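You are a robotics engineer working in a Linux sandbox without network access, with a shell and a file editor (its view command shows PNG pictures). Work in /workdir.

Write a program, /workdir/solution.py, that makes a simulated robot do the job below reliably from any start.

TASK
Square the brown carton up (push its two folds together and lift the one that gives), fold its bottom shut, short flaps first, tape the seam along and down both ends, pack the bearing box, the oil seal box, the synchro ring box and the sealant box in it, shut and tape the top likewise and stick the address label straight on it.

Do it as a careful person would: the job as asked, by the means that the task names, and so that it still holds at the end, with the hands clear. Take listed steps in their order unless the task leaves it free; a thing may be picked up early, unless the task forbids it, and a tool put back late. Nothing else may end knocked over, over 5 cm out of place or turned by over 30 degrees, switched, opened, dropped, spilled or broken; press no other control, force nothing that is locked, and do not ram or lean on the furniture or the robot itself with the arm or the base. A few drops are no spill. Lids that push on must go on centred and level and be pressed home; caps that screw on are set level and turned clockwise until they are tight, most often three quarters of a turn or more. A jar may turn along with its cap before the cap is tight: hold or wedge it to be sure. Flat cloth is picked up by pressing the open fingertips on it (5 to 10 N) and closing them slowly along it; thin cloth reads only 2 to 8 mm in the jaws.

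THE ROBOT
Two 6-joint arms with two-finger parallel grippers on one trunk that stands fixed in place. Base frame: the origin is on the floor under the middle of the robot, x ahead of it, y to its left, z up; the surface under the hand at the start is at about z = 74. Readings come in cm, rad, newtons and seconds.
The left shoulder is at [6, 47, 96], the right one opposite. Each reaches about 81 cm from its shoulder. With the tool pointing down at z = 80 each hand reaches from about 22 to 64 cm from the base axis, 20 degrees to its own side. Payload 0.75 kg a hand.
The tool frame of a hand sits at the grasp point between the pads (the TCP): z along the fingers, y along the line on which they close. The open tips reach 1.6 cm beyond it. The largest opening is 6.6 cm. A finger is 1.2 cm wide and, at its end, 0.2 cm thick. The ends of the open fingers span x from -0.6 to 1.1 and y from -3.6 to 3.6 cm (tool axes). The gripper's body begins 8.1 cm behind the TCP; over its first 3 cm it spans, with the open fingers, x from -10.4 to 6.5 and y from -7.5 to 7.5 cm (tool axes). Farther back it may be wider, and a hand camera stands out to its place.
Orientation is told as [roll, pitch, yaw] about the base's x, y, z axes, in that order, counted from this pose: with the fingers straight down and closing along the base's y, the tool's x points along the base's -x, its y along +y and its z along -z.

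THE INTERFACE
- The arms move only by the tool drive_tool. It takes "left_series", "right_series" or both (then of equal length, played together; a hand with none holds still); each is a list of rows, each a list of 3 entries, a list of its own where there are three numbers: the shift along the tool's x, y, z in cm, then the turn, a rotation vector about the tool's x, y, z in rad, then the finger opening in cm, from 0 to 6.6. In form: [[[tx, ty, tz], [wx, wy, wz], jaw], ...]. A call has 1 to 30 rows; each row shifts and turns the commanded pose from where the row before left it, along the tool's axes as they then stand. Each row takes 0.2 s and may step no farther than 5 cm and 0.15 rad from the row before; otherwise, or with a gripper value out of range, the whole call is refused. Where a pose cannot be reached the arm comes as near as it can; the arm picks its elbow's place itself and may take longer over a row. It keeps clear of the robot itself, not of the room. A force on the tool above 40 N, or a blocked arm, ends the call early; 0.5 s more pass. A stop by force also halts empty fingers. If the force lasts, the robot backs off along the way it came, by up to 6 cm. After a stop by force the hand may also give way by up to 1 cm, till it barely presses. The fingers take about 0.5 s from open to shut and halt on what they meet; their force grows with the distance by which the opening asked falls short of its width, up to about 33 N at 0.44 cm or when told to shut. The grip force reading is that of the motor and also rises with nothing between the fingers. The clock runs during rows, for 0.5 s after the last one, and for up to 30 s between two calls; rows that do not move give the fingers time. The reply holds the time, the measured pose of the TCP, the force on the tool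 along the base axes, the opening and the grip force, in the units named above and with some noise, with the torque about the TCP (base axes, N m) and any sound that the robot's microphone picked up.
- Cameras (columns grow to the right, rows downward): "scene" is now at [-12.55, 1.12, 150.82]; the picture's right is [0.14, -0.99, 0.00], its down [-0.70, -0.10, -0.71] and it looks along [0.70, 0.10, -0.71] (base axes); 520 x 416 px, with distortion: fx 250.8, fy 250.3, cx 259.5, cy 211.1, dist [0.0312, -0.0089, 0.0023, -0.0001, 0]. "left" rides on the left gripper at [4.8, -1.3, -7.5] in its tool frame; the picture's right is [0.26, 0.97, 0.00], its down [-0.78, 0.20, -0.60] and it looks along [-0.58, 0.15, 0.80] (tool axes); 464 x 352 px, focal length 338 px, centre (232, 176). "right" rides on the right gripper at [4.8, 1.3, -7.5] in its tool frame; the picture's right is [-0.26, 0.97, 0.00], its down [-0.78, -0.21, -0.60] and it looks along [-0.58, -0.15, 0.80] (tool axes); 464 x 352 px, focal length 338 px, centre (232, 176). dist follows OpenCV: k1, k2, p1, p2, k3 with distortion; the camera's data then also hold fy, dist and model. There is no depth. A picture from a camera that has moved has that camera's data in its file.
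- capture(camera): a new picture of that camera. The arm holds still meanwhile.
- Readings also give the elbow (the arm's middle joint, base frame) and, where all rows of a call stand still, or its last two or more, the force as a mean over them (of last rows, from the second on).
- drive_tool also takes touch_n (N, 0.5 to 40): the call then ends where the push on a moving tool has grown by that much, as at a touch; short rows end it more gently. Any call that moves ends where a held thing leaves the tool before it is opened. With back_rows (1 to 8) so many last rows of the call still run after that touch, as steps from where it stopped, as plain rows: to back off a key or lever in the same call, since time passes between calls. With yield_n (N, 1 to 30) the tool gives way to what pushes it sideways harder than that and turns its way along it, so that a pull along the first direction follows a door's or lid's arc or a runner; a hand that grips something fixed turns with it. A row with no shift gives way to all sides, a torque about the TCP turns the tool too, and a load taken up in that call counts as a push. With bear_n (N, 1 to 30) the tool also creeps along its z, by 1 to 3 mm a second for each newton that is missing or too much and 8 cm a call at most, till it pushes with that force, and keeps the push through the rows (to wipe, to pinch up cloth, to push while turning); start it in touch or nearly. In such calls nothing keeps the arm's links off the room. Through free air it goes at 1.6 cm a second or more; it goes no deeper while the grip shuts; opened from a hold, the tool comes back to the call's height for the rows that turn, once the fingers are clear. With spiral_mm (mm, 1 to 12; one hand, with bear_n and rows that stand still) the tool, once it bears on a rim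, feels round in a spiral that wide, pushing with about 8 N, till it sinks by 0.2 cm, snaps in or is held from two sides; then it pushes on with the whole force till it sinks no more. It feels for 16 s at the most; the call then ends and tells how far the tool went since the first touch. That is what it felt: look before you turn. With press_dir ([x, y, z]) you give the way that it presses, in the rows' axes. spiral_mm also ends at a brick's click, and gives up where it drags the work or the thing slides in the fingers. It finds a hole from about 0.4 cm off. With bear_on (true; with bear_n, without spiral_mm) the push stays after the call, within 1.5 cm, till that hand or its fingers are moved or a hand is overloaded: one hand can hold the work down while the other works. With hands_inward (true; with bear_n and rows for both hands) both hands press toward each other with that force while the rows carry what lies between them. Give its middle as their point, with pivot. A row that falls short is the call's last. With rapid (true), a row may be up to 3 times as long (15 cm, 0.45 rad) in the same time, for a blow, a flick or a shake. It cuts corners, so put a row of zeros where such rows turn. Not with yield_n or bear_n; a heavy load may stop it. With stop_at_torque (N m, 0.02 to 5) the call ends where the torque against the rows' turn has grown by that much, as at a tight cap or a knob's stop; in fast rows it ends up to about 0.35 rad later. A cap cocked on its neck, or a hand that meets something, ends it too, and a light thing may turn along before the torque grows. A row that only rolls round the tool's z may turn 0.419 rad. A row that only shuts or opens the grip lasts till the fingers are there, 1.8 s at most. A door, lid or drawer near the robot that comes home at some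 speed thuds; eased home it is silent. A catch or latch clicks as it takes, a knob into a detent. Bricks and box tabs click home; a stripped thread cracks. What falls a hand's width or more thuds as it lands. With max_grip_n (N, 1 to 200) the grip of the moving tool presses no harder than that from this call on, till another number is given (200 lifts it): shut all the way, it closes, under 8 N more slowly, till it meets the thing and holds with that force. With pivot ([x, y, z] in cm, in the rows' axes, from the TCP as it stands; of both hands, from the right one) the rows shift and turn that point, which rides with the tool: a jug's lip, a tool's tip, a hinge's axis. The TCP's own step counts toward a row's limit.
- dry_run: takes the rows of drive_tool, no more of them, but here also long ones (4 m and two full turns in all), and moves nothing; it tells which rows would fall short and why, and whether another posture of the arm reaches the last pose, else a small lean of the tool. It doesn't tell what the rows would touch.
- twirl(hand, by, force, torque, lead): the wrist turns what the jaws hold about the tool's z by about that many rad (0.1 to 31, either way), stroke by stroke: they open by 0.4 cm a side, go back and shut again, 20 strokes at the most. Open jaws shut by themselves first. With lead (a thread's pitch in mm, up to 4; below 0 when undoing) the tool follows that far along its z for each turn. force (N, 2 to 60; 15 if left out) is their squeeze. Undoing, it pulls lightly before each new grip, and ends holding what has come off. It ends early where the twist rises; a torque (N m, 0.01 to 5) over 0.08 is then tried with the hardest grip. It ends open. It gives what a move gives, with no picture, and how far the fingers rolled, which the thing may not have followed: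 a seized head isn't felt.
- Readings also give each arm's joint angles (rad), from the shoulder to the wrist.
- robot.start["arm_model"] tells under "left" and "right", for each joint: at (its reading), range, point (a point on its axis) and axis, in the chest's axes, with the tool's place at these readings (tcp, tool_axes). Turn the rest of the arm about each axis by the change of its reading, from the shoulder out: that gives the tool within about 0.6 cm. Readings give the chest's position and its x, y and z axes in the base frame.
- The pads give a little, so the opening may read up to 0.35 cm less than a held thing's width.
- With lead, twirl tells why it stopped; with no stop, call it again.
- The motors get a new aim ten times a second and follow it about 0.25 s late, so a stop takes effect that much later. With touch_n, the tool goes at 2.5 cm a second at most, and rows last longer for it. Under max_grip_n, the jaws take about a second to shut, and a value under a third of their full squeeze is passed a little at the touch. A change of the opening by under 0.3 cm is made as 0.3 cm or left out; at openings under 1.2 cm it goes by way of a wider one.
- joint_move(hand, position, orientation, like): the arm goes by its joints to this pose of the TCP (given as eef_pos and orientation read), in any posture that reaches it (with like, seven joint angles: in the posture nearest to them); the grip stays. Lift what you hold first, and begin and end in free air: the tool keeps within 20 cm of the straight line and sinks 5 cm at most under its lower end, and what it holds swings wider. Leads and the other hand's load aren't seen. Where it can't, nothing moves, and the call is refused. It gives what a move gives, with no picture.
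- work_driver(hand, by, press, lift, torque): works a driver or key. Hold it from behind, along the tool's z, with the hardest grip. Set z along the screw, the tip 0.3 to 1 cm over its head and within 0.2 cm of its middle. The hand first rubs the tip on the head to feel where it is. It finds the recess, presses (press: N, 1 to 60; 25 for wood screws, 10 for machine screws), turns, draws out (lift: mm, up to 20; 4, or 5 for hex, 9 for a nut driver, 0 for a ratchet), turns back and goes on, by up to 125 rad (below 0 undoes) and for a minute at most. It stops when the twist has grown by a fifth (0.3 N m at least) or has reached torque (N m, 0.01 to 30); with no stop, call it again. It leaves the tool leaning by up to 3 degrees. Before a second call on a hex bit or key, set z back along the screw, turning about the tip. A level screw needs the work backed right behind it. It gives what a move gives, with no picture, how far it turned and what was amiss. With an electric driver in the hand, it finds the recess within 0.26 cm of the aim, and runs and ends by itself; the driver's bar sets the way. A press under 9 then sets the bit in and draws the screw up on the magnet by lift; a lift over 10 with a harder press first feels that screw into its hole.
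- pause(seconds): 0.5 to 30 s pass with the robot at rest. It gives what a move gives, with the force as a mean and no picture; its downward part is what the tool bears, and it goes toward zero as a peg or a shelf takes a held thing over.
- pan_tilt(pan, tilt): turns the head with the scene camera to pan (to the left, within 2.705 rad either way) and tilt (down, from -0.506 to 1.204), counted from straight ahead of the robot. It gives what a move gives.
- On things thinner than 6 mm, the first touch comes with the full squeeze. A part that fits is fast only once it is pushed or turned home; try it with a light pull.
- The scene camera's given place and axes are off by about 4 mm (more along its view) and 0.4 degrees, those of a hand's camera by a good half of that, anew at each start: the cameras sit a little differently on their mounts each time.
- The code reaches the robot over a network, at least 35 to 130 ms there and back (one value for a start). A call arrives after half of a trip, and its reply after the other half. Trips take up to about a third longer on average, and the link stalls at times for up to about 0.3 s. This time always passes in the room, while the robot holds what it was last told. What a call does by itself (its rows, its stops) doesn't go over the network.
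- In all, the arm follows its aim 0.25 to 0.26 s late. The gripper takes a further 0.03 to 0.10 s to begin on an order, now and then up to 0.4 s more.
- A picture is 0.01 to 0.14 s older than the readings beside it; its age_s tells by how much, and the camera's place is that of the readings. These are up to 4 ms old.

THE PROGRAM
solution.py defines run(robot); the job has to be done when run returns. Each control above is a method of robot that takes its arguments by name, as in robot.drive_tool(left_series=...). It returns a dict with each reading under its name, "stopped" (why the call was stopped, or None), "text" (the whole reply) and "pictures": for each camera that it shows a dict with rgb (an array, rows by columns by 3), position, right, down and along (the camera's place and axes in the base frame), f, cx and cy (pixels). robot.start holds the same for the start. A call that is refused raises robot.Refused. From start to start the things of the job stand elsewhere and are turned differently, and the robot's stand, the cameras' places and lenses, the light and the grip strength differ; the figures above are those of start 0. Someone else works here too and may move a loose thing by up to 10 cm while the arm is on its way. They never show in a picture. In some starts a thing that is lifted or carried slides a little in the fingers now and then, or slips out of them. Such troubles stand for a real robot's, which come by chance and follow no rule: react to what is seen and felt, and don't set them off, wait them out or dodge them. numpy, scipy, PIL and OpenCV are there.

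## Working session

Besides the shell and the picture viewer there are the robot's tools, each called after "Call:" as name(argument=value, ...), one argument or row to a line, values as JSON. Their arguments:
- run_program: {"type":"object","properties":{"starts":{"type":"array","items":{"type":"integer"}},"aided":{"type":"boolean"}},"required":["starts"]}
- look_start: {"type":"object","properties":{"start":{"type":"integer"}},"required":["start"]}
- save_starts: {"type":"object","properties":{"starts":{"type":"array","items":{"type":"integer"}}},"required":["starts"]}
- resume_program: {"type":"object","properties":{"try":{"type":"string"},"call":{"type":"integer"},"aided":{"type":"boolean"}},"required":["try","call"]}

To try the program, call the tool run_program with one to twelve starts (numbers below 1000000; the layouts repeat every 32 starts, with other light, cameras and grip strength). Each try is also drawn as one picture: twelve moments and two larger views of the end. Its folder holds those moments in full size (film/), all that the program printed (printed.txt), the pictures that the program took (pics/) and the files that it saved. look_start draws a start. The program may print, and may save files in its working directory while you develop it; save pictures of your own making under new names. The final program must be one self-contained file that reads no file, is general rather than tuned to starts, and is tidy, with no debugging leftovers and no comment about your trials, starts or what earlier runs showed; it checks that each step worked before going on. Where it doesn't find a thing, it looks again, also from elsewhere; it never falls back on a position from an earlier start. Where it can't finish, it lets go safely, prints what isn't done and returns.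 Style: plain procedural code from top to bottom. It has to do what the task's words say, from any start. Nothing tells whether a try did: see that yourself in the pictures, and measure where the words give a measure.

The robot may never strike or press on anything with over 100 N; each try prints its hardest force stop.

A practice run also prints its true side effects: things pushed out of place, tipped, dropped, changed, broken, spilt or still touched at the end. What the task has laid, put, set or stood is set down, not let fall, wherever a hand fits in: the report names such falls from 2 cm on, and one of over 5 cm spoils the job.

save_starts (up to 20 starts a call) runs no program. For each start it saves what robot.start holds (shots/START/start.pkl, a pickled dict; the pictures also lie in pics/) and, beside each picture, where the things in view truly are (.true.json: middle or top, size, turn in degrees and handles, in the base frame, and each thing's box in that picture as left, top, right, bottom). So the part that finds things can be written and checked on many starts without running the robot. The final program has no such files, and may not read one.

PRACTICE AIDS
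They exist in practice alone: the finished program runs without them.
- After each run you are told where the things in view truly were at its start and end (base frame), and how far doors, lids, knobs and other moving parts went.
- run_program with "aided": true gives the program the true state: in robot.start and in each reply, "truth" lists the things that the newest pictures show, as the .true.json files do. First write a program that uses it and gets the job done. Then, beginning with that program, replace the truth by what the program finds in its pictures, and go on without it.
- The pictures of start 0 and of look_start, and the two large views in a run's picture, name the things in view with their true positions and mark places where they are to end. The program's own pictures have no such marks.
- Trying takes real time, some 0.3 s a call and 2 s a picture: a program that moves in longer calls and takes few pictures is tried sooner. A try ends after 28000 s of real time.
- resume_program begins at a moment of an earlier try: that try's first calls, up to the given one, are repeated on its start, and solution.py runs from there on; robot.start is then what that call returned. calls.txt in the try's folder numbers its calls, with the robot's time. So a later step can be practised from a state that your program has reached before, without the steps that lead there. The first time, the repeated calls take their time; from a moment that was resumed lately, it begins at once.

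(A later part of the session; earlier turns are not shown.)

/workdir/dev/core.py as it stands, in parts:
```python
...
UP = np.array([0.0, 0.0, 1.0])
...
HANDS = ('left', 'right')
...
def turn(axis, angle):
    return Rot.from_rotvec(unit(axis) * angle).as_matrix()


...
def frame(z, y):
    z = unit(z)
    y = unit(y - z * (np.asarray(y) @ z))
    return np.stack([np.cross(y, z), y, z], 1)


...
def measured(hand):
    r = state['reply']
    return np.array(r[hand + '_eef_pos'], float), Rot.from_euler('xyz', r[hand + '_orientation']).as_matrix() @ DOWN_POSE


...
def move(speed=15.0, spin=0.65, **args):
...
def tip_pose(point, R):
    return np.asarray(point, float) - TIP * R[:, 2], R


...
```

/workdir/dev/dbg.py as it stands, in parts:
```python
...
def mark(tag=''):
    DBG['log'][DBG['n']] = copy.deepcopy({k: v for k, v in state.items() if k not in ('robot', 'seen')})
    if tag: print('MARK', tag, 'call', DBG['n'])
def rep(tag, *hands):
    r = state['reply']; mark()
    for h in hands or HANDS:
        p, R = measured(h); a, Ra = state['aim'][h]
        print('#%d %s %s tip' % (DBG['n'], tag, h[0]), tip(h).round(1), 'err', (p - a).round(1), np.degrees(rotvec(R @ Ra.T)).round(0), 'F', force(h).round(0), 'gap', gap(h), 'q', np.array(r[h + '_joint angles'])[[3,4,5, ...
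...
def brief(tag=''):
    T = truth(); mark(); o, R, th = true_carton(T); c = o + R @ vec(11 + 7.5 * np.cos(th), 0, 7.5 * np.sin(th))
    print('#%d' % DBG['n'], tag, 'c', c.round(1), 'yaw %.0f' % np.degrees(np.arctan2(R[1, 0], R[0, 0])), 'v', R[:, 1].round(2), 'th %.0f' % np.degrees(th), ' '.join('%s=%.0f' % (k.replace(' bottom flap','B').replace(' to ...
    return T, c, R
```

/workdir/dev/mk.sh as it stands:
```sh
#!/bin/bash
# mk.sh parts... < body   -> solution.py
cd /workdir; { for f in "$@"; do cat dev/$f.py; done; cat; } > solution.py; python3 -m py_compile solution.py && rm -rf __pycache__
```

View /workdir/runs/052_start15/film.png

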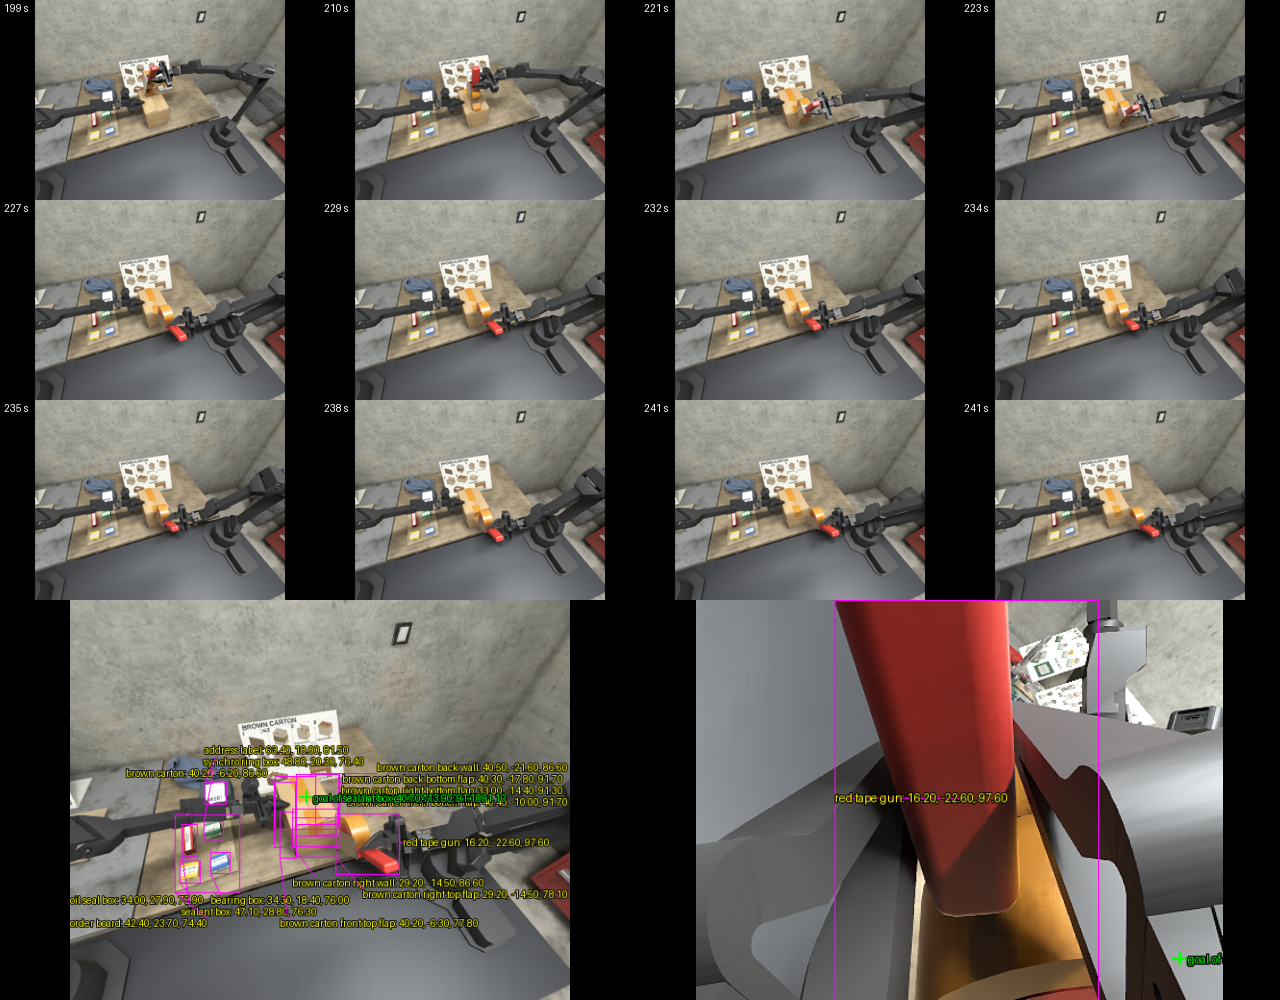

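```bash
cd /workdir; cat dev/mont.py; ls runs/052_start15/pics runs/051_start15/pics runs/057_start15/pics | grep -v json; CROP=150,130,330,300 SS=3 python3 dev/mont.py 4 0.7 runs/051_start15/pics/*scene.png runs/052_start15/pics/*scene.png
```

```text
import sys,glob
from PIL import Image,ImageDraw
# usage: mont.py cols scale files...   (hand pictures are turned upright with env ROT=1)
import os
cols=int(sys.argv[1]); sc=float(sys.argv[2]); fs=sys.argv[3:]
ims=[]
crop=os.environ.get('CROP')
for f in fs:
    im=Image.open(f).convert('RGB')
    if os.environ.get('ROT') and ('left' in f or 'right' in f): im=im.rotate(180)
    if crop and ('scene' in f or 'film' in f): im=im.crop(tuple(map(int,crop.split(','))))
    s=sc*(float(os.environ.get('SS',1)) if ('scene' in f or 'film' in f) else 1)
    im=im.resize((int(im.width*s),int(im.height*s)),Image.LANCZOS)
    ImageDraw.Draw(im).text((3,3),os.path.basename(f)[:-4],fill=(255,0,255))
    ims.append(im)
w=max(i.width for i in ims);h=max(i.height for i in ims)
rows=(len(ims)+cols-1)//cols
W=Image.new('RGB',(w*min(cols,len(ims)),h*rows))
for k,im in enumerate(ims): W.paste(im,((k%cols)*w,(k//cols)*h))
W.save(os.environ.get('OUT','/workdir/pics/a.png')); print(W.size)
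runs/051_start15/pics:
216_scene.png
220_scene.png
226_scene.png
231_scene.png
234_scene.png
236_scene.png
238_scene.png
240_scene.png
242_scene.png

runs/052_start15/pics:
245_scene.png
249_scene.png
252_scene.png
254_scene.png
256_scene.png
259_scene.png
261_scene.png
264_scene.png
267_scene.png

runs/057_start15/pics:
270_scene.png
281_scene.png
285_scene.png
287_scene.png
289_scene.png
291_scene.png
293_scene.png
295_scene.png
297_scene.png
(1508, 1780)
```

View /workdir/pics/a.png

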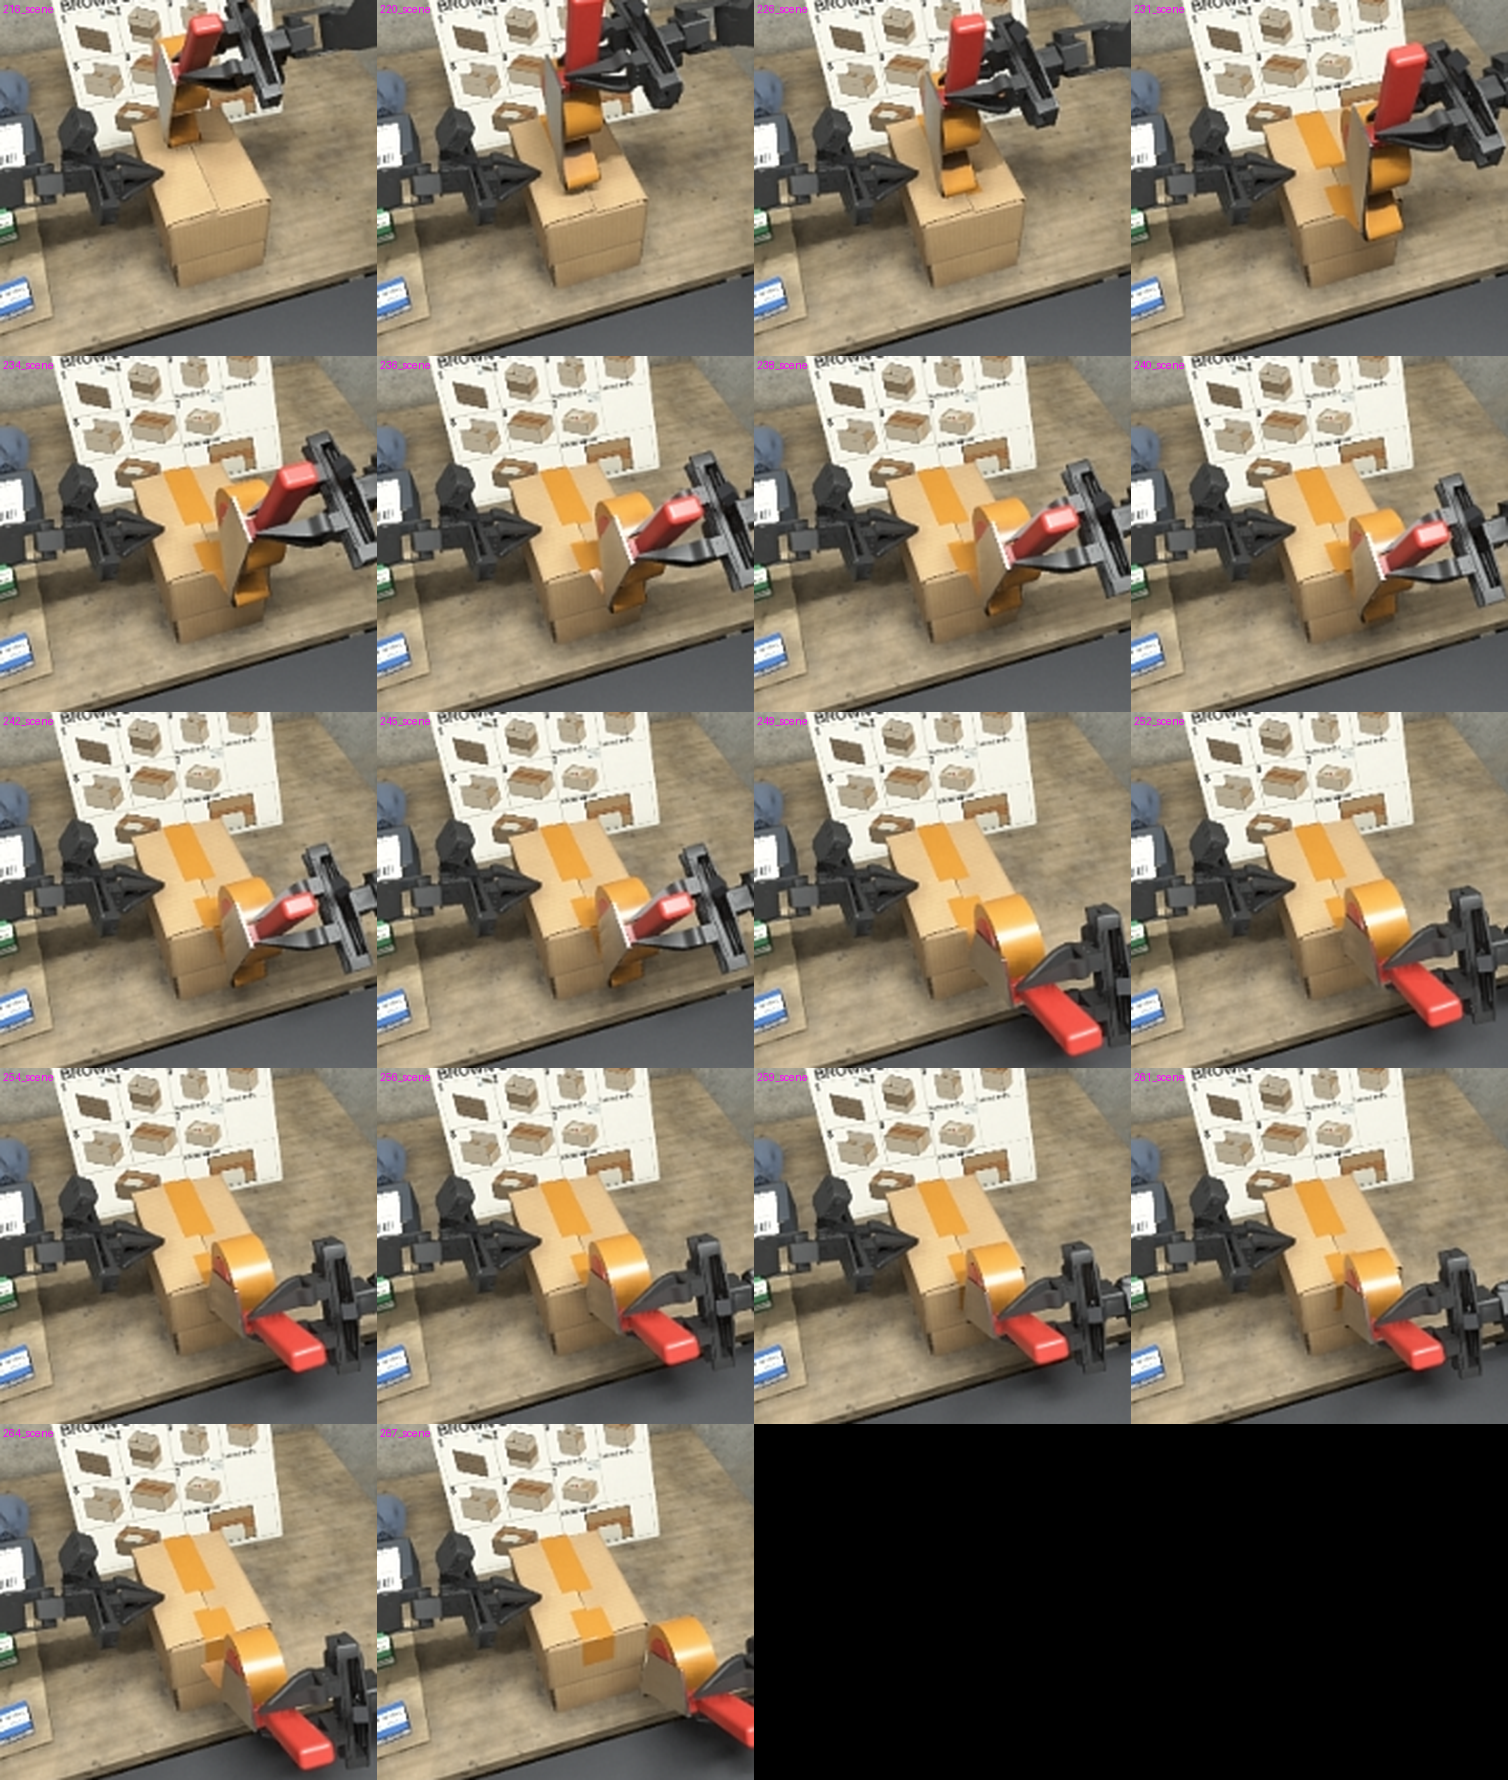

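```bash
cd /workdir; CROP=150,130,330,300 SS=3 python3 dev/mont.py 3 0.9 runs/057_start15/pics/{270,281,285}_scene.png; head -30 runs/057_start15/calls.txt | cut -c1-200 | tail -5; sed -n '220,240p' runs/057_start15/calls.txt | cut -c1-200; ls runs/057_start15/film
```

```text
(1458, 459)
26 19.8 s capture
27 22.6 s drive_tool
28 22.7 s capture
29 26.1 s drive_tool
30 29.5 s drive_tool
220 237.9 s capture
221 239.7 s drive_tool
222 241.0 s drive_tool
223 241.1 s capture
224 247.4 s drive_tool
225 248.4 s drive_tool
226 249.2 s drive_tool
227 250.6 s drive_tool
228 252.0 s drive_tool
229 253.4 s drive_tool
230 254.8 s drive_tool
231 256.2 s drive_tool
232 258.2 s drive_tool
233 258.3 s capture
234 260.1 s joint_move
235 262.2 s joint_move
236 264.2 s drive_tool
237 264.3 s capture
238 265.3 s drive_tool
239 265.4 s capture
240 267.4 s drive_tool
00_222s.png
01_235s.png
02_241s.png
03_255s.png
04_258s.png
05_264s.png
06_267s.png
07_270s.png
08_272s.png
09_274s.png
10_275s.png
11_275s.png
```

View /workdir/pics/a.png

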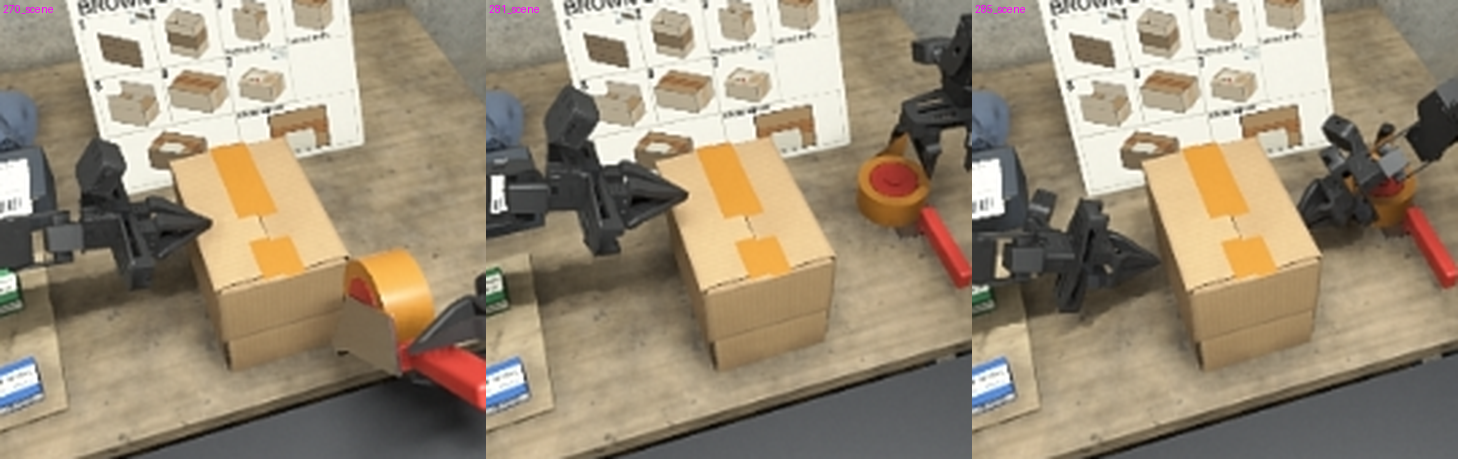

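```bash
cd /workdir; sed -n '/^FROM *= *(.\+)/,$p' runs/058_start15/solution.py; cat runs/058_start15/printed.txt; cat runs/057_start15/printed.txt; sed -n '/^FROM *= *(.\+)/,$p;' runs/029_start15/solution.py;  sed -n '/^def main/,$p;' runs/056_start15/solution.py; cat runs/056_start15/printed.txt | tail -30
```

```text
FROM=(57,237)
def main(robot):
    T,c,R=brief()
    f=-R[:,0]; n=np.cross(UP,f); pitch=np.radians(28); q=c-3*UP
    def H(h,d,z,roll):
        s=1 if h=='left' else -1; zz=-s*n*np.cos(pitch)-UP*np.sin(pitch)
        return tip_pose(q+s*n*(7.85+d)+z*UP,frame(zz,np.cross(UP,zz))@turn(UP,s*roll))
    r0=-np.pi/2
    move(left=H('left',-.5,0.7,r0),right=H('right',-.5,0.3,r0),speed=4); rep('touch')
    def both(d,n=5,**k):
        P={h:[(state['aim'][h][0]+d*i/n,state['aim'][h][1],None) for i in range(1,n+1)] for h in HANDS}
        drive(P,**k); print([l for l in state['reply']['text'].split('\n') if ':' not in l[:24] or 'note' in l][:4])
    both(vec(0,0,0),10,bear_n=8,hands_inward=True); rep('sq'); brief()
    both(vec(0,0,4),8,bear_n=8,hands_inward=True); rep('up'); brief()
    both(vec(0,0,4),8,bear_n=8,hands_inward=True); rep('up'); brief()
#238  c [ 40.4 -13.9  86.6] yaw -177 v [-0.  0. -1.] th 88 backB=90 frontB=90 rightB=90 
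#239 touch l tip [39.7 -6.  83.2] err [-0.2  0.5 -1.1] [1. 1. 0.] F [-4.  5.  2.] gap 0.0 q [ 1.5  1.7  0.6 -0.6] 
#239 touch r tip [ 40.3 -21.5  83.3] err [-0.5 -0.3 -0.7] [-0.  1.  0.] F [-4. -1.  1.] gap 0.0 q [ 2.1  1.4  1.1 -0.9] 
["left joints allow a turn about the tool's z of: [2.443, -3.491]", "right joints allow a turn about the tool's z of: [3.84, -2.094]"]
#240 sq l tip [41.3 -6.2 82.9] err [ 1.4  0.3 -1.4] [1. 1. 2.] F [-6. 12.  3.] gap 0.0 q [ 1.5  1.7  0.6 -0.5] 
#240 sq r tip [ 41.  -21.5  83.2] err [ 0.2 -0.3 -0.7] [-1.  1. -2.] F [-5. -8.  2.] gap 0.0 q [ 2.   1.4  1.1 -0.9] 
#241  c [ 40.5 -13.6  86.6] yaw -179 v [ 0.  0. -1.] th 88 backB=90 frontB=90 rightB=90 
["left joints allow a turn about the tool's z of: [2.618, -3.316]", "right joints allow a turn about the tool's z of: [3.84, -2.269]"]
#242 up l tip [42.3 -6.2 84.3] err [ 2.3  0.3 -3.9] [3. 2. 3.] F [ 1. 11. -7.] gap 0.0 q [ 1.4  1.5  0.6 -0.3] 
#242 up r tip [ 41.5 -21.4  86.3] err [ 0.7 -0.2 -1.6] [-1.  2. -3.] F [ -2. -12.  -5.] gap 0.0 q [ 2.   1.4  1.1 -0.8] 
#243  c [ 40.2 -13.4  86.9] yaw 179 v [-0.   -0.03 -1.  ] th 88 backB=90 frontB=90 rightB=90 
["left joints allow a turn about the tool's z of: [2.967, -3.142]", "right joints allow a turn about the tool's z of: [3.665, -2.269]"]
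#244 up l tip [43.6 -6.3 87.6] err [ 3.6  0.2 -4.7] [4. 2. 4.] F [ 2. 12. -8.] gap 0.0 q [ 1.4  1.4  0.6 -0.1] 
#244 up r tip [ 42.3 -21.4  90.2] err [ 1.4 -0.1 -1.7] [-1.  2. -5.] F [ -2. -16.  -4.] gap 0.0 q [ 2.   1.3  1.1 -0.6] 
#245  c [ 40.9 -13.4  89.8] yaw 178 v [ 0.28 -0.11 -0.95] th 88 backB=90 frontB=90 rightB=90 
#224 over r tip [ 48.5 -43.3  94.1] err [-0.3  0.3 -0.8] [-1.  3. -1.] F [-13.   4.  -4.] gap 2.2 q [1.2 0.7 2.  0.3] 
#230 down r tip [ 41.  -42.2  75.7] err [-0.3  0.3 -0.4] [ 0.  1. -0.] F [ 5.  1. -2.] gap 2.16 q [2.1 0.  0.6 0.1] 
#233 gun down c [ 40.4 -13.9  86.6] yaw -177 v [-0.  0. -1.] th 88 backB=90 frontB=90 rightB=90 
{'name': 'red tape gun', 'centre': [46.2, -41.0, 76.9], 'size': [30.7, 12.5, 5.8], 'yaw': 0.0, 'tilt': 0, 'foot_top_z': [74.0, 79.8], 'handles': [[36.9, -42.7, 76.9]]}
MARK free call 233
[-0.8   0.76  1.54 -1.73  0.62  0.59 47.34] [ 0.17  0.52  2.05  1.38  1.1  -0.93 36.46]
[-0.8   0.76  1.54 -1.73  0.62  2.16 47.34] [ 0.17  0.52  2.05  1.38  1.1  -2.5  36.46]
[-0.8   0.76  1.54 -1.73  0.62 -2.56 47.34] [ 0.17  0.52  2.05  1.38  1.1   2.22 36.46]
#236 at l tip [39.5 -5.5 82.7] err [-0.4  0.5 -0.9] [1. 1. 0.] F [-5.  6.  2.] gap 0.0 q [ 1.6  1.7  0.6 -0.6] 
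#236 at r tip [ 40.3 -22.   83.3] err [-0.4 -0.2 -0.4] [-0.  1.  1.] F [-4. -2.  3.] gap 0.0 q [ 2.1  1.4  1.1 -0.9] 
#237  c [ 40.4 -13.9  86.6] yaw -177 v [-0.  0. -1.] th 88 backB=90 frontB=90 rightB=90 
#238 sq l tip [40.8 -6.2 82.3] err [ 0.8  1.4 -1.3] [1. 1. 1.] F [-7. 13.  3.] gap 0.0 q [ 1.5  1.7  0.6 -0.5] 
#238 sq r tip [ 40.7 -21.5  83. ] err [ 0.  -1.3 -0.6] [-1.  1. -1.] F [-6. -8.  4.] gap 0.0 q [ 2.1  1.4  1.1 -0.9] 
#239  c [ 40.4 -13.6  86.6] yaw -178 v [-0.  0. -1.] th 88 backB=90 frontB=90 rightB=90 
#240 up l tip [40.7 -6.1 88.4] err [ 0.7  1.4 -3.2] [2. 2. 2.] F [ 1.  4. -6.] gap 0.0 q [ 1.5  1.5  0.6 -0.2] 
#240 up r tip [ 40.8 -21.4  90.1] err [ 0.1 -1.2 -1.5] [-1.  2. -1.] F [-0. -4. -6.] gap 0.0 q [ 2.   1.3  1.1 -0.7] 
#241  c [ 40.4 -13.5  86.6] yaw -178 v [-0.  0. -1.] th 88 backB=90 frontB=90 rightB=90 
#243 r1 c [ 40.  -13.3  86.6] yaw 178 v [-0.  0. -1.] th 88 backB=90 frontB=90 rightB=90 
#245 r2 c [ 40.  -13.4  86.7] yaw 178 v [ 0. -0. -1.] th 88 backB=90 frontB=90 rightB=90 
#247 r3 c [ 40.  -13.4  86.6] yaw 178 v [ 0. -0. -1.] th 88 backB=90 frontB=90 rightB=90 
OUT OF REACH ['right hand out of reach, approached as far as the arm can: row 1 (row 1: joint 6 at its end (1 is at the shoulder); short by 0.2 cm and 0.07 rad)']
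#249 r4 c [ 40.  -13.4  86.6] yaw 178 v [-0.  0. -1.] th 88 backB=90 frontB=90 rightB=90 
#249 rolled l tip [41.2 -6.1 89.1] err [ 1.2  1.4 -2.5] [-0. 35. 20.] F [ 2.  2. -3.] gap 0.0 q [ 1.5  1.4  0.6 -2.7] 
#249 rolled r tip [ 40.9 -21.4  90.3] err [ 0.2 -1.2 -1.3] [ -3.  39. -21.] F [-3. -6. -5.] gap 0.0 q [ 2.   1.3  1.1 -3.1] 
def main(robot):
    T=truth(); a,u,v,A=flat_carton(T); C=A+37*u
    RL=tilted('left',a,0.35); RR=tilted('right',a+np.pi,0.25)
    L=lambda s,z: tip_pose(A+s*u+z*UP,RL); Rr=lambda s,z: tip_pose(C-s*u+z*UP,RR)
    move(left=L(-2,6)+(0,),right=Rr(-2,6)+(0,))
    for z in (-.2,-.6,-1,-1.4):
        move(left=L(-2,z),right=Rr(-2,z),speed=4); print(z,tip('left'),force('left').round(),tip('right'),force('right').round())
    for zc in (0.9,1.1,0.7):
        T=truth(); a,u,v,A=flat_carton(T); C=A+37*u; state['off']={}
        servo('right',[Rr(-1.2,zc+.5),Rr(-1.0,zc),Rr(-.8,zc),Rr(-.7,zc)]); o=state['off']['right'][0]
        RO=lambda s,z:(Rr(s,z)[0]+o,RR)
        move(left=L(0,-.6),right=RO(0.3,zc),speed=3); th('touch %.1f'%zc)
        move(left=L(1,-.3),right=RO(2,zc+.3),speed=3); th('sq')
        move(left=L(1.3,0),right=RO(3,zc+3),speed=3); _,t=th('lift')
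        if t<5: move(left=L(1.8,0.3),right=RO(4,zc+3.5),speed=3); _,t=th('more')
        if t<5: move(left=L(2.3,0.6),right=RO(5,zc+4),speed=3); _,t=th('more')
        if t>5: break
        move(left=L(.5,0),right=RO(.5,zc),speed=3); move(left=L(-2,-.5),right=RO(-2,zc),speed=3)
-0.2 [42.64 10.46 74.14] [-1.  1.  3.] [ 42.59 -30.09  74.26] [0. 0. 3.]
-0.6 [42.64 10.46 73.85] [-3.  3.  6.] [ 42.62 -30.1   74.14] [-4. -3. 15.]
-1 [42.67 10.45 73.83] [-8.  7. 14.] [ 42.64 -30.11  74.11] [-9. -5. 24.]
-1.4 [42.69 10.49 73.81] [-10.  11.  21.] [ 42.67 -30.12  74.08] [-16.  -8.  33.]
#13 touch 0.9 th [2.0] {} A [42.5  8.5 74.4] pitch 0 roll 0 yaw -90 L [43.3  9.6 73.8] [-9. 13. 14.] R [ 43.  -28.1  75.7] [-7. -3.  0.] 0.0 
#15 sq th [2.0] {} A [42.4  7.9 74.4] pitch 0 roll 0 yaw -90 L [42.7  7.9 73.8] [-7.  5.  3.] R [ 43.1 -26.5  76. ] [-8. -3.  2.] 0.0 
#17 lift th [2.0] {} A [42.7  7.5 74.4] pitch 0 roll 0 yaw -91 L [42.7  7.5 74. ] [-6.  6.  2.] R [ 42.7 -25.7  77.5] [-1. -1. -7.] 0.0 
#19 more th [2.0] {} A [42.7  7.5 74.4] pitch 0 roll 0 yaw -91 L [42.5  6.8 74.5] [-6.  7.  2.] R [ 42.7 -24.6  78.1] [-0.  0. -6.] 0.0 
#21 more th [2.0] {} A [42.7  7.5 74.4] pitch 0 roll 0 yaw -91 L [42.6  6.3 74.7] [-6.  7.  3.] R [ 42.7 -23.7  78.6] [-0. -1. -6.] 0.0 
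#30 touch 1.1 th [2.0] {} A [42.7  7.5 74.4] pitch 0 roll 0 yaw -91 L [43.2  8.1 73.8] [-7.  8.  5.] R [ 42.4 -29.3  75.6] [-6. -2. -0.] 0.0 
#32 sq th [2.0] {} A [42.5  6.6 74.4] pitch 0 roll 0 yaw -90 L [42.7  6.6 73.9] [-8.  6.  2.] R [ 42.6 -27.5  76.2] [-8. -3.  2.] 0.0 
#34 lift th [2.0] {} A [42.6  6.5 74.4] pitch 0 roll 0 yaw -91 L [42.8  6.5 74.1] [-7.  6.  2.] R [ 42.2 -26.7  77.7] [-1. -1. -6.] 0.0 
#36 more th [2.0] {} A [42.6  6.5 74.4] pitch 0 roll 0 yaw -91 L [42.7  5.9 74.5] [-6.  7.  2.] R [ 42.2 -25.8  78.3] [-0.  0. -7.] 0.0 
#38 more th [2.0] {} A [42.6  6.5 74.4] pitch 0 roll 0 yaw -91 L [42.7  5.3 74.8] [-8.  6.  2.] R [ 42.2 -24.7  78.8] [-2.  0. -6.] 0.0 
#47 touch 0.7 th [2.0] {} A [42.6  7.  74.4] pitch 0 roll 0 yaw -91 L [43.2  7.2 73.8] [-9. 11. 11.] R [ 41.9 -30.4  74.5] [-6. -3.  3.] 0.0 
#49 sq th [2.0] {} A [43.1  7.  74.5] pitch -0 roll 0 yaw -92 L [43.8  6.8 73.8] [-9. 14.  7.] R [ 42.5 -30.3  74.7] [ -8. -11.   2.] 0.0 
#51 lift th [3.9] {} A [43.4  7.2 74.4] pitch 2 roll 1 yaw -93 L [44.1  7.  73.8] [-8. 16.  6.] R [ 42.3 -30.   76.3] [ -1. -11.  -7.] 0.0 
#53 more th [10.0] {} A [43.9  7.5 74.5] pitch -0 roll -0 yaw -94 L [44.6  7.3 73.8] [-9. 18.  2.] R [ 42.4 -29.5  76.7] [ -2. -13.  -6.] 0.0 
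```

```bash
cd /workdir; dev/mk.sh core dbg x1 <<'EOF'
FROM=(57,237)
def main(robot):
    T,c,R=brief()
    f=-R[:,0]; n=np.cross(UP,f); pitch=np.radians(28); q=c-2.5*UP
    off={h:np.zeros(3) for h in HANDS}
    def H(h,d,z,roll):
        s=1 if h=='left' else -1; zz=-s*n*np.cos(pitch)-UP*np.sin(pitch)
        return tip_pose(q+s*n*(7.85+d)+z*UP,frame(zz,np.cross(UP,zz))@turn(UP,s*roll))
    def step(d,z,roll,gain=.8):
        G={h:H(h,d,z,roll) for h in HANDS}
        move(**{h:(G[h][0]+off[h],G[h][1]) for h in HANDS},speed=5)
        for h in HANDS:
            e=G[h][0]-measured(h)[0]; off[h]=np.clip(off[h]+gain*(e-n*(e@n)),-4,4)
    r0=-np.pi/2
    step(0,0,r0); step(-1,0,r0); step(-2,0,r0); step(-3,0,r0); rep('sq'); brief()
    for z in (1.5,3,5,7,8): step(-3,z,r0)
    rep('up'); brief(); print(off)
    for k in range(1,9):
        step(-3,8,r0-k*np.pi/8)
        if k%2==0: brief('r%d'%k)
    rep('rolled')
    for z in (5,2,0,-1.5): step(-3,z,r0-np.pi)
    rep('down'); brief()
    step(0,-1.5,r0-np.pi); step(3,-1.5,r0-np.pi); brief('free'); mark('free')
EOF
```

```text
(no output)
```

Call:
resume_program(
  try="057_start15",
  call=237,
  aided=true,
)

```text
start 15: the program ran to its end; ended at 296 s after 32 calls; force stops 5, the hardest at 48 N; side effects: sp carton back bottom is still touched; picture: runs/059_start15/film.png
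truly, at the start (base frame, cm): brown carton middle [42.5, -2.5, 74.2], turned -90.0 degrees; bearing box middle [33.5, 17.7, 76.0], turned -86.0 degrees; brown carton inside top [38.0, -2.5, 81.8], turned -90.0 degrees; oil seal box middle [33.8, 27.3, 75.9], turned -95.0 degrees; synchro ring box middle [47.5, 17.7, 76.4], turned -93.0 degrees; sealant box middle [47.0, 27.3, 76.3], turned 2.0 degrees; address label middle [63.4, 18.0, 81.5], turned -90.0 degrees; order board middle [42.0, 22.5, 74.4], turned -90.0 degrees; brown carton left bottom flap middle [34.0, 1.0, 74.8], turned to 0.0 degrees (shut 90.0, open 0.0); brown carton front bottom flap middle [33.6, -2.5, 74.2], turned to 0.0 degrees (shut 90.0, open 0.0); brown carton back bottom flap middle [33.6, -17.5, 75.1], turned to 0.0 degrees (shut 90.0, open 0.0); brown carton left wall middle [42.5, 1.0, 74.8], turned to 2.0 degrees (shut 90.0, open 0.0); brown carton back wall middle [42.5, -17.5, 75.1], turned to 178.0 degrees (shut 90.0, open 0.0); brown carton left top flap middle [51.0, 1.0, 74.8], turned to 0.0 degrees (shut 90.0, open 0.0); label feeder middle [66.0, 18.0, 77.7], turned -90.0 degrees; brown carton front top flap middle [51.4, -2.5, 74.2], turned to 0.0 degrees (shut 90.0, open 0.0)
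truly, at the end (base frame, cm): brown carton middle [40.7, -4.9, 86.6], turned -174.0 degrees; bearing box middle [34.3, 18.4, 76.0], turned -82.0 degrees; brown carton inside top [41.4, -12.6, 91.1], turned -174.0 degrees; oil seal box middle [34.0, 27.9, 75.9], turned -91.0 degrees; synchro ring box middle [48.8, 20.3, 76.4], turned -85.0 degrees; sealant box middle [47.1, 28.8, 76.3], turned 6.0 degrees; address label middle [63.4, 18.0, 81.5], turned -90.0 degrees; brown carton front bottom flap middle [41.1, -8.7, 91.7], turned to 89.7 degrees (shut 90.0, open 0.0); brown carton back bottom flap middle [41.3, -16.5, 91.7], turned to 89.7 degrees (shut 90.0, open 0.0); brown carton back wall middle [41.6, -20.3, 86.6], turned to 92.2 degrees (shut 90.0, open 0.0); brown carton right bottom flap middle [33.8, -13.5, 91.3], turned to 89.7 degrees (shut 90.0, open 0.0); brown carton right wall middle [30.0, -13.7, 86.6], turned to 87.8 degrees (shut 90.0, open 0.0); brown carton front top flap middle [40.7, -4.8, 77.8], turned to -1.6 degrees (shut 90.0, open 0.0); brown carton right top flap middle [30.0, -13.7, 78.2], turned to -0.0 degrees (shut 90.0, open 0.0); red tape gun middle [46.2, -41.0, 76.9], turned 0.0 degrees; carton leaflet middle [74.0, -18.0, 87.3], turned -90.0 degrees
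truly, parts that move: brown carton left bottom flap turns from 90 (shut) to 0 (open) degrees: 0 at the start, 0 to 0 on the way, 0 at the end; brown carton front bottom flap turns from 90 (shut) to 0 (open) degrees: 0 at the start, 0 to 89.8 on the way, 89.7 at the end; brown carton back bottom flap turns from 90 (shut) to 0 (open) degrees: 0 at the start, 0 to 89.8 on the way, 89.7 at the end; brown carton left wall turns from 90 (shut) to 0 (open) degrees: 2 at the start, 2 to 2 on the way, 2 at the end; brown carton back wall turns from 90 (shut) to 0 (open) degrees: 178 at the start, 92.2 to 178 on the way, 92.2 at the end; brown carton left top flap turns from 90 (shut) to 0 (open) degrees: 0 at the start, 0 to 0 on the way, 0 at the end; brown carton front top flap turns from 90 (shut) to 0 (open) degrees: 0 at the start, -1.7 to 3.4 on the way, -1.6 at the end; brown carton back top flap turns from 90 (shut) to 0 (open) degrees: 1.9 at the start, -4.7 to 1.9 on the way, 0.4 at the end
#238  c [ 40.4 -13.9  86.6] yaw -177 v [ 0.  0. -1.] th 88 backB=90 backT=2 frontB=90 rightB=90 
#242 sq l tip [42.2 -6.1 84. ] err [ 3.3  3.  -1.5] [2. 0. 4.] F [-3. 17.  4.] gap 0.0 q [ 1.5  1.6  0.6 -0.5] 
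#242 sq r tip [ 41.8 -21.4  84.2] err [ 1.  -2.7 -1.6] [-1.  2. -3.] F [  4. -12.  -6.] gap 0.0 q [ 2.   1.4  1.1 -0.8] 
#243  c [ 40.7 -13.5  86.6] yaw 180 v [ 0.  0. -1.] th 88 backB=90 frontB=90 rightB=90 
#248 up l tip [40.  -6.5 92.2] err [ 3.3  2.7 -3.3] [3. 1. 4.] F [ 4.  2. -6.] gap 0.0 q [ 1.5  1.3  0.5 -0.1] 
#248 up r tip [ 40.6 -21.4  91.9] err [ 1.1 -2.6 -2. ] [-2.  2. -3.] F [ 1. -5. -6.] gap 0.0 q [ 2.1  1.3  1.1 -0.6] 
#249  c [ 40.7 -12.9  86.8] yaw -175 v [-0.    0.02 -1.  ] th 88 backB=90 frontB=90 rightB=90 
{'left': array([-3.48, -0.19,  3.37]), 'right': array([-1.04, -0.06,  1.92])}
#252 r2 c [ 40.6 -12.8  86.6] yaw -174 v [ 0.  0. -1.] th 88 backB=90 frontB=90 rightB=90 
#255 r4 c [ 40.6 -12.8  86.6] yaw -174 v [ 0.  0. -1.] th 88 backB=90 frontB=90 rightB=90 
#258 r6 c [ 40.6 -12.8  86.6] yaw -174 v [ 0.  0. -1.] th 88 backB=90 frontB=90 rightB=90 
#261 r8 c [ 40.6 -12.8  86.6] yaw -174 v [ 0.  0. -1.] th 88 backB=90 frontB=90 rightB=90 
#261 rolled l tip [40.  -8.8 91.9] err [-0.   0.2 -1.1] [ 1.  0. -0.] F [ 1. -0.  0.] gap 0.0 q [1.4 1.4 0.6 3. ] 
#261 rolled r tip [ 40.6 -18.9  91.9] err [ 0.  -0.1 -0.7] [-0.  0.  0.] F [ 6.  1. -2.] gap 0.0 q [2.  1.3 1.1 2.5] 
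#265 down l tip [41.1 -9.9 91.2] err [0. 0. 0.] [0. 0. 0.] F [ 2. -2.  0.] gap 0.0 q [1.4 1.7 0.6 2.6] stopped in row 6 (right hand): the force on the tool passed its limit at 43 N (the readings are from
#265 down r tip [ 41.6 -17.8  91.4] err [0. 0. 0.] [0. 0. 0.] F [-2.  1.  2.] gap 0.0 q [2.  1.5 1.1 2.3] stopped in row 6 (right hand): the force on the tool passed its limit at 43 N (the readings are from
#266  c [ 41.1 -12.3  86.6] yaw -174 v [ 0.  0. -1.] th 88 backB=90 backT=-2 frontB=90 rightB=90 
#269 free c [ 41.1 -12.6  86.6] yaw -174 v [ 0.  0. -1.] th 88 backB=90 frontB=90 frontT=-2 rightB=90 
MARK free call 269
```

```bash
cd /workdir; ls runs/059_start15/pics | grep png; CROP=150,130,330,300 SS=3 python3 dev/mont.py 3 0.9 $(ls runs/059_start15/pics/*scene.png | head -4) $(ls runs/058_start15/pics/*scene.png | tail -2)
```

```text
288_scene.png
289_scene.png
294_scene.png
300_scene.png
303_scene.png
306_scene.png
309_scene.png
312_scene.png
317_scene.png
320_scene.png
(1458, 918)
```

View /workdir/pics/a.png

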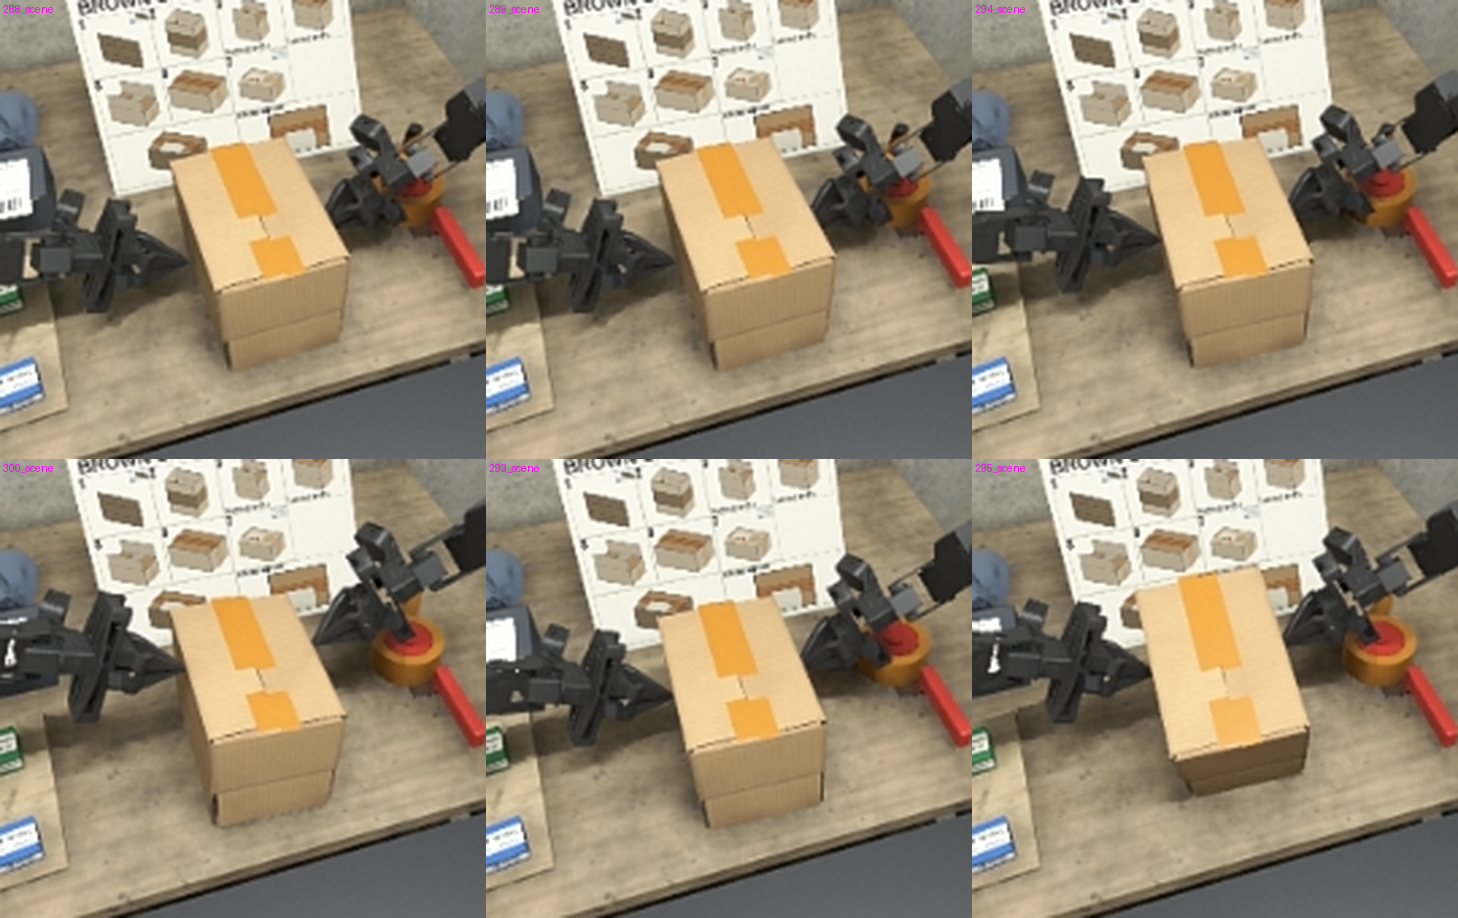

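```bash
cd /workdir; dev/mk.sh core dbg x1 <<'EOF'
FROM=(57,237)
def main(robot):
    T,c,R=brief()
    for jaw,pit,roll,ov in ((0,28,-np.pi/2,-3),(6.6,28,0,-3),(6.6,10,0,-3)):
        f=-R[:,0]; n=np.cross(UP,f); pitch=np.radians(pit); q=c-1*UP
        def H(h,d,z,x=0):
            s=1 if h=='left' else -1; zz=-s*n*np.cos(pitch)-UP*np.sin(pitch)
            return tip_pose(q+s*n*(7.85+d)+z*UP+x*f,frame(zz,np.cross(UP,zz))@turn(UP,s*roll))+(jaw,)
        B=lambda d,z,x=0,**k: move(left=H('left',d,z,x),right=H('right',d,z,x/2),**k)
        B(2,1); B(0,1); B(ov,1.5,-2,speed=5); rep('sq'); brief()
        B(ov,9,-2,speed=20); rep('up'); brief()
        robot.pause(seconds=1); brief(); robot.pause(seconds=2); brief()
        B(ov,1.5,-2,speed=8); B(2,1); T,c,R=brief('again')
EOF
```

```text
(no output)
```

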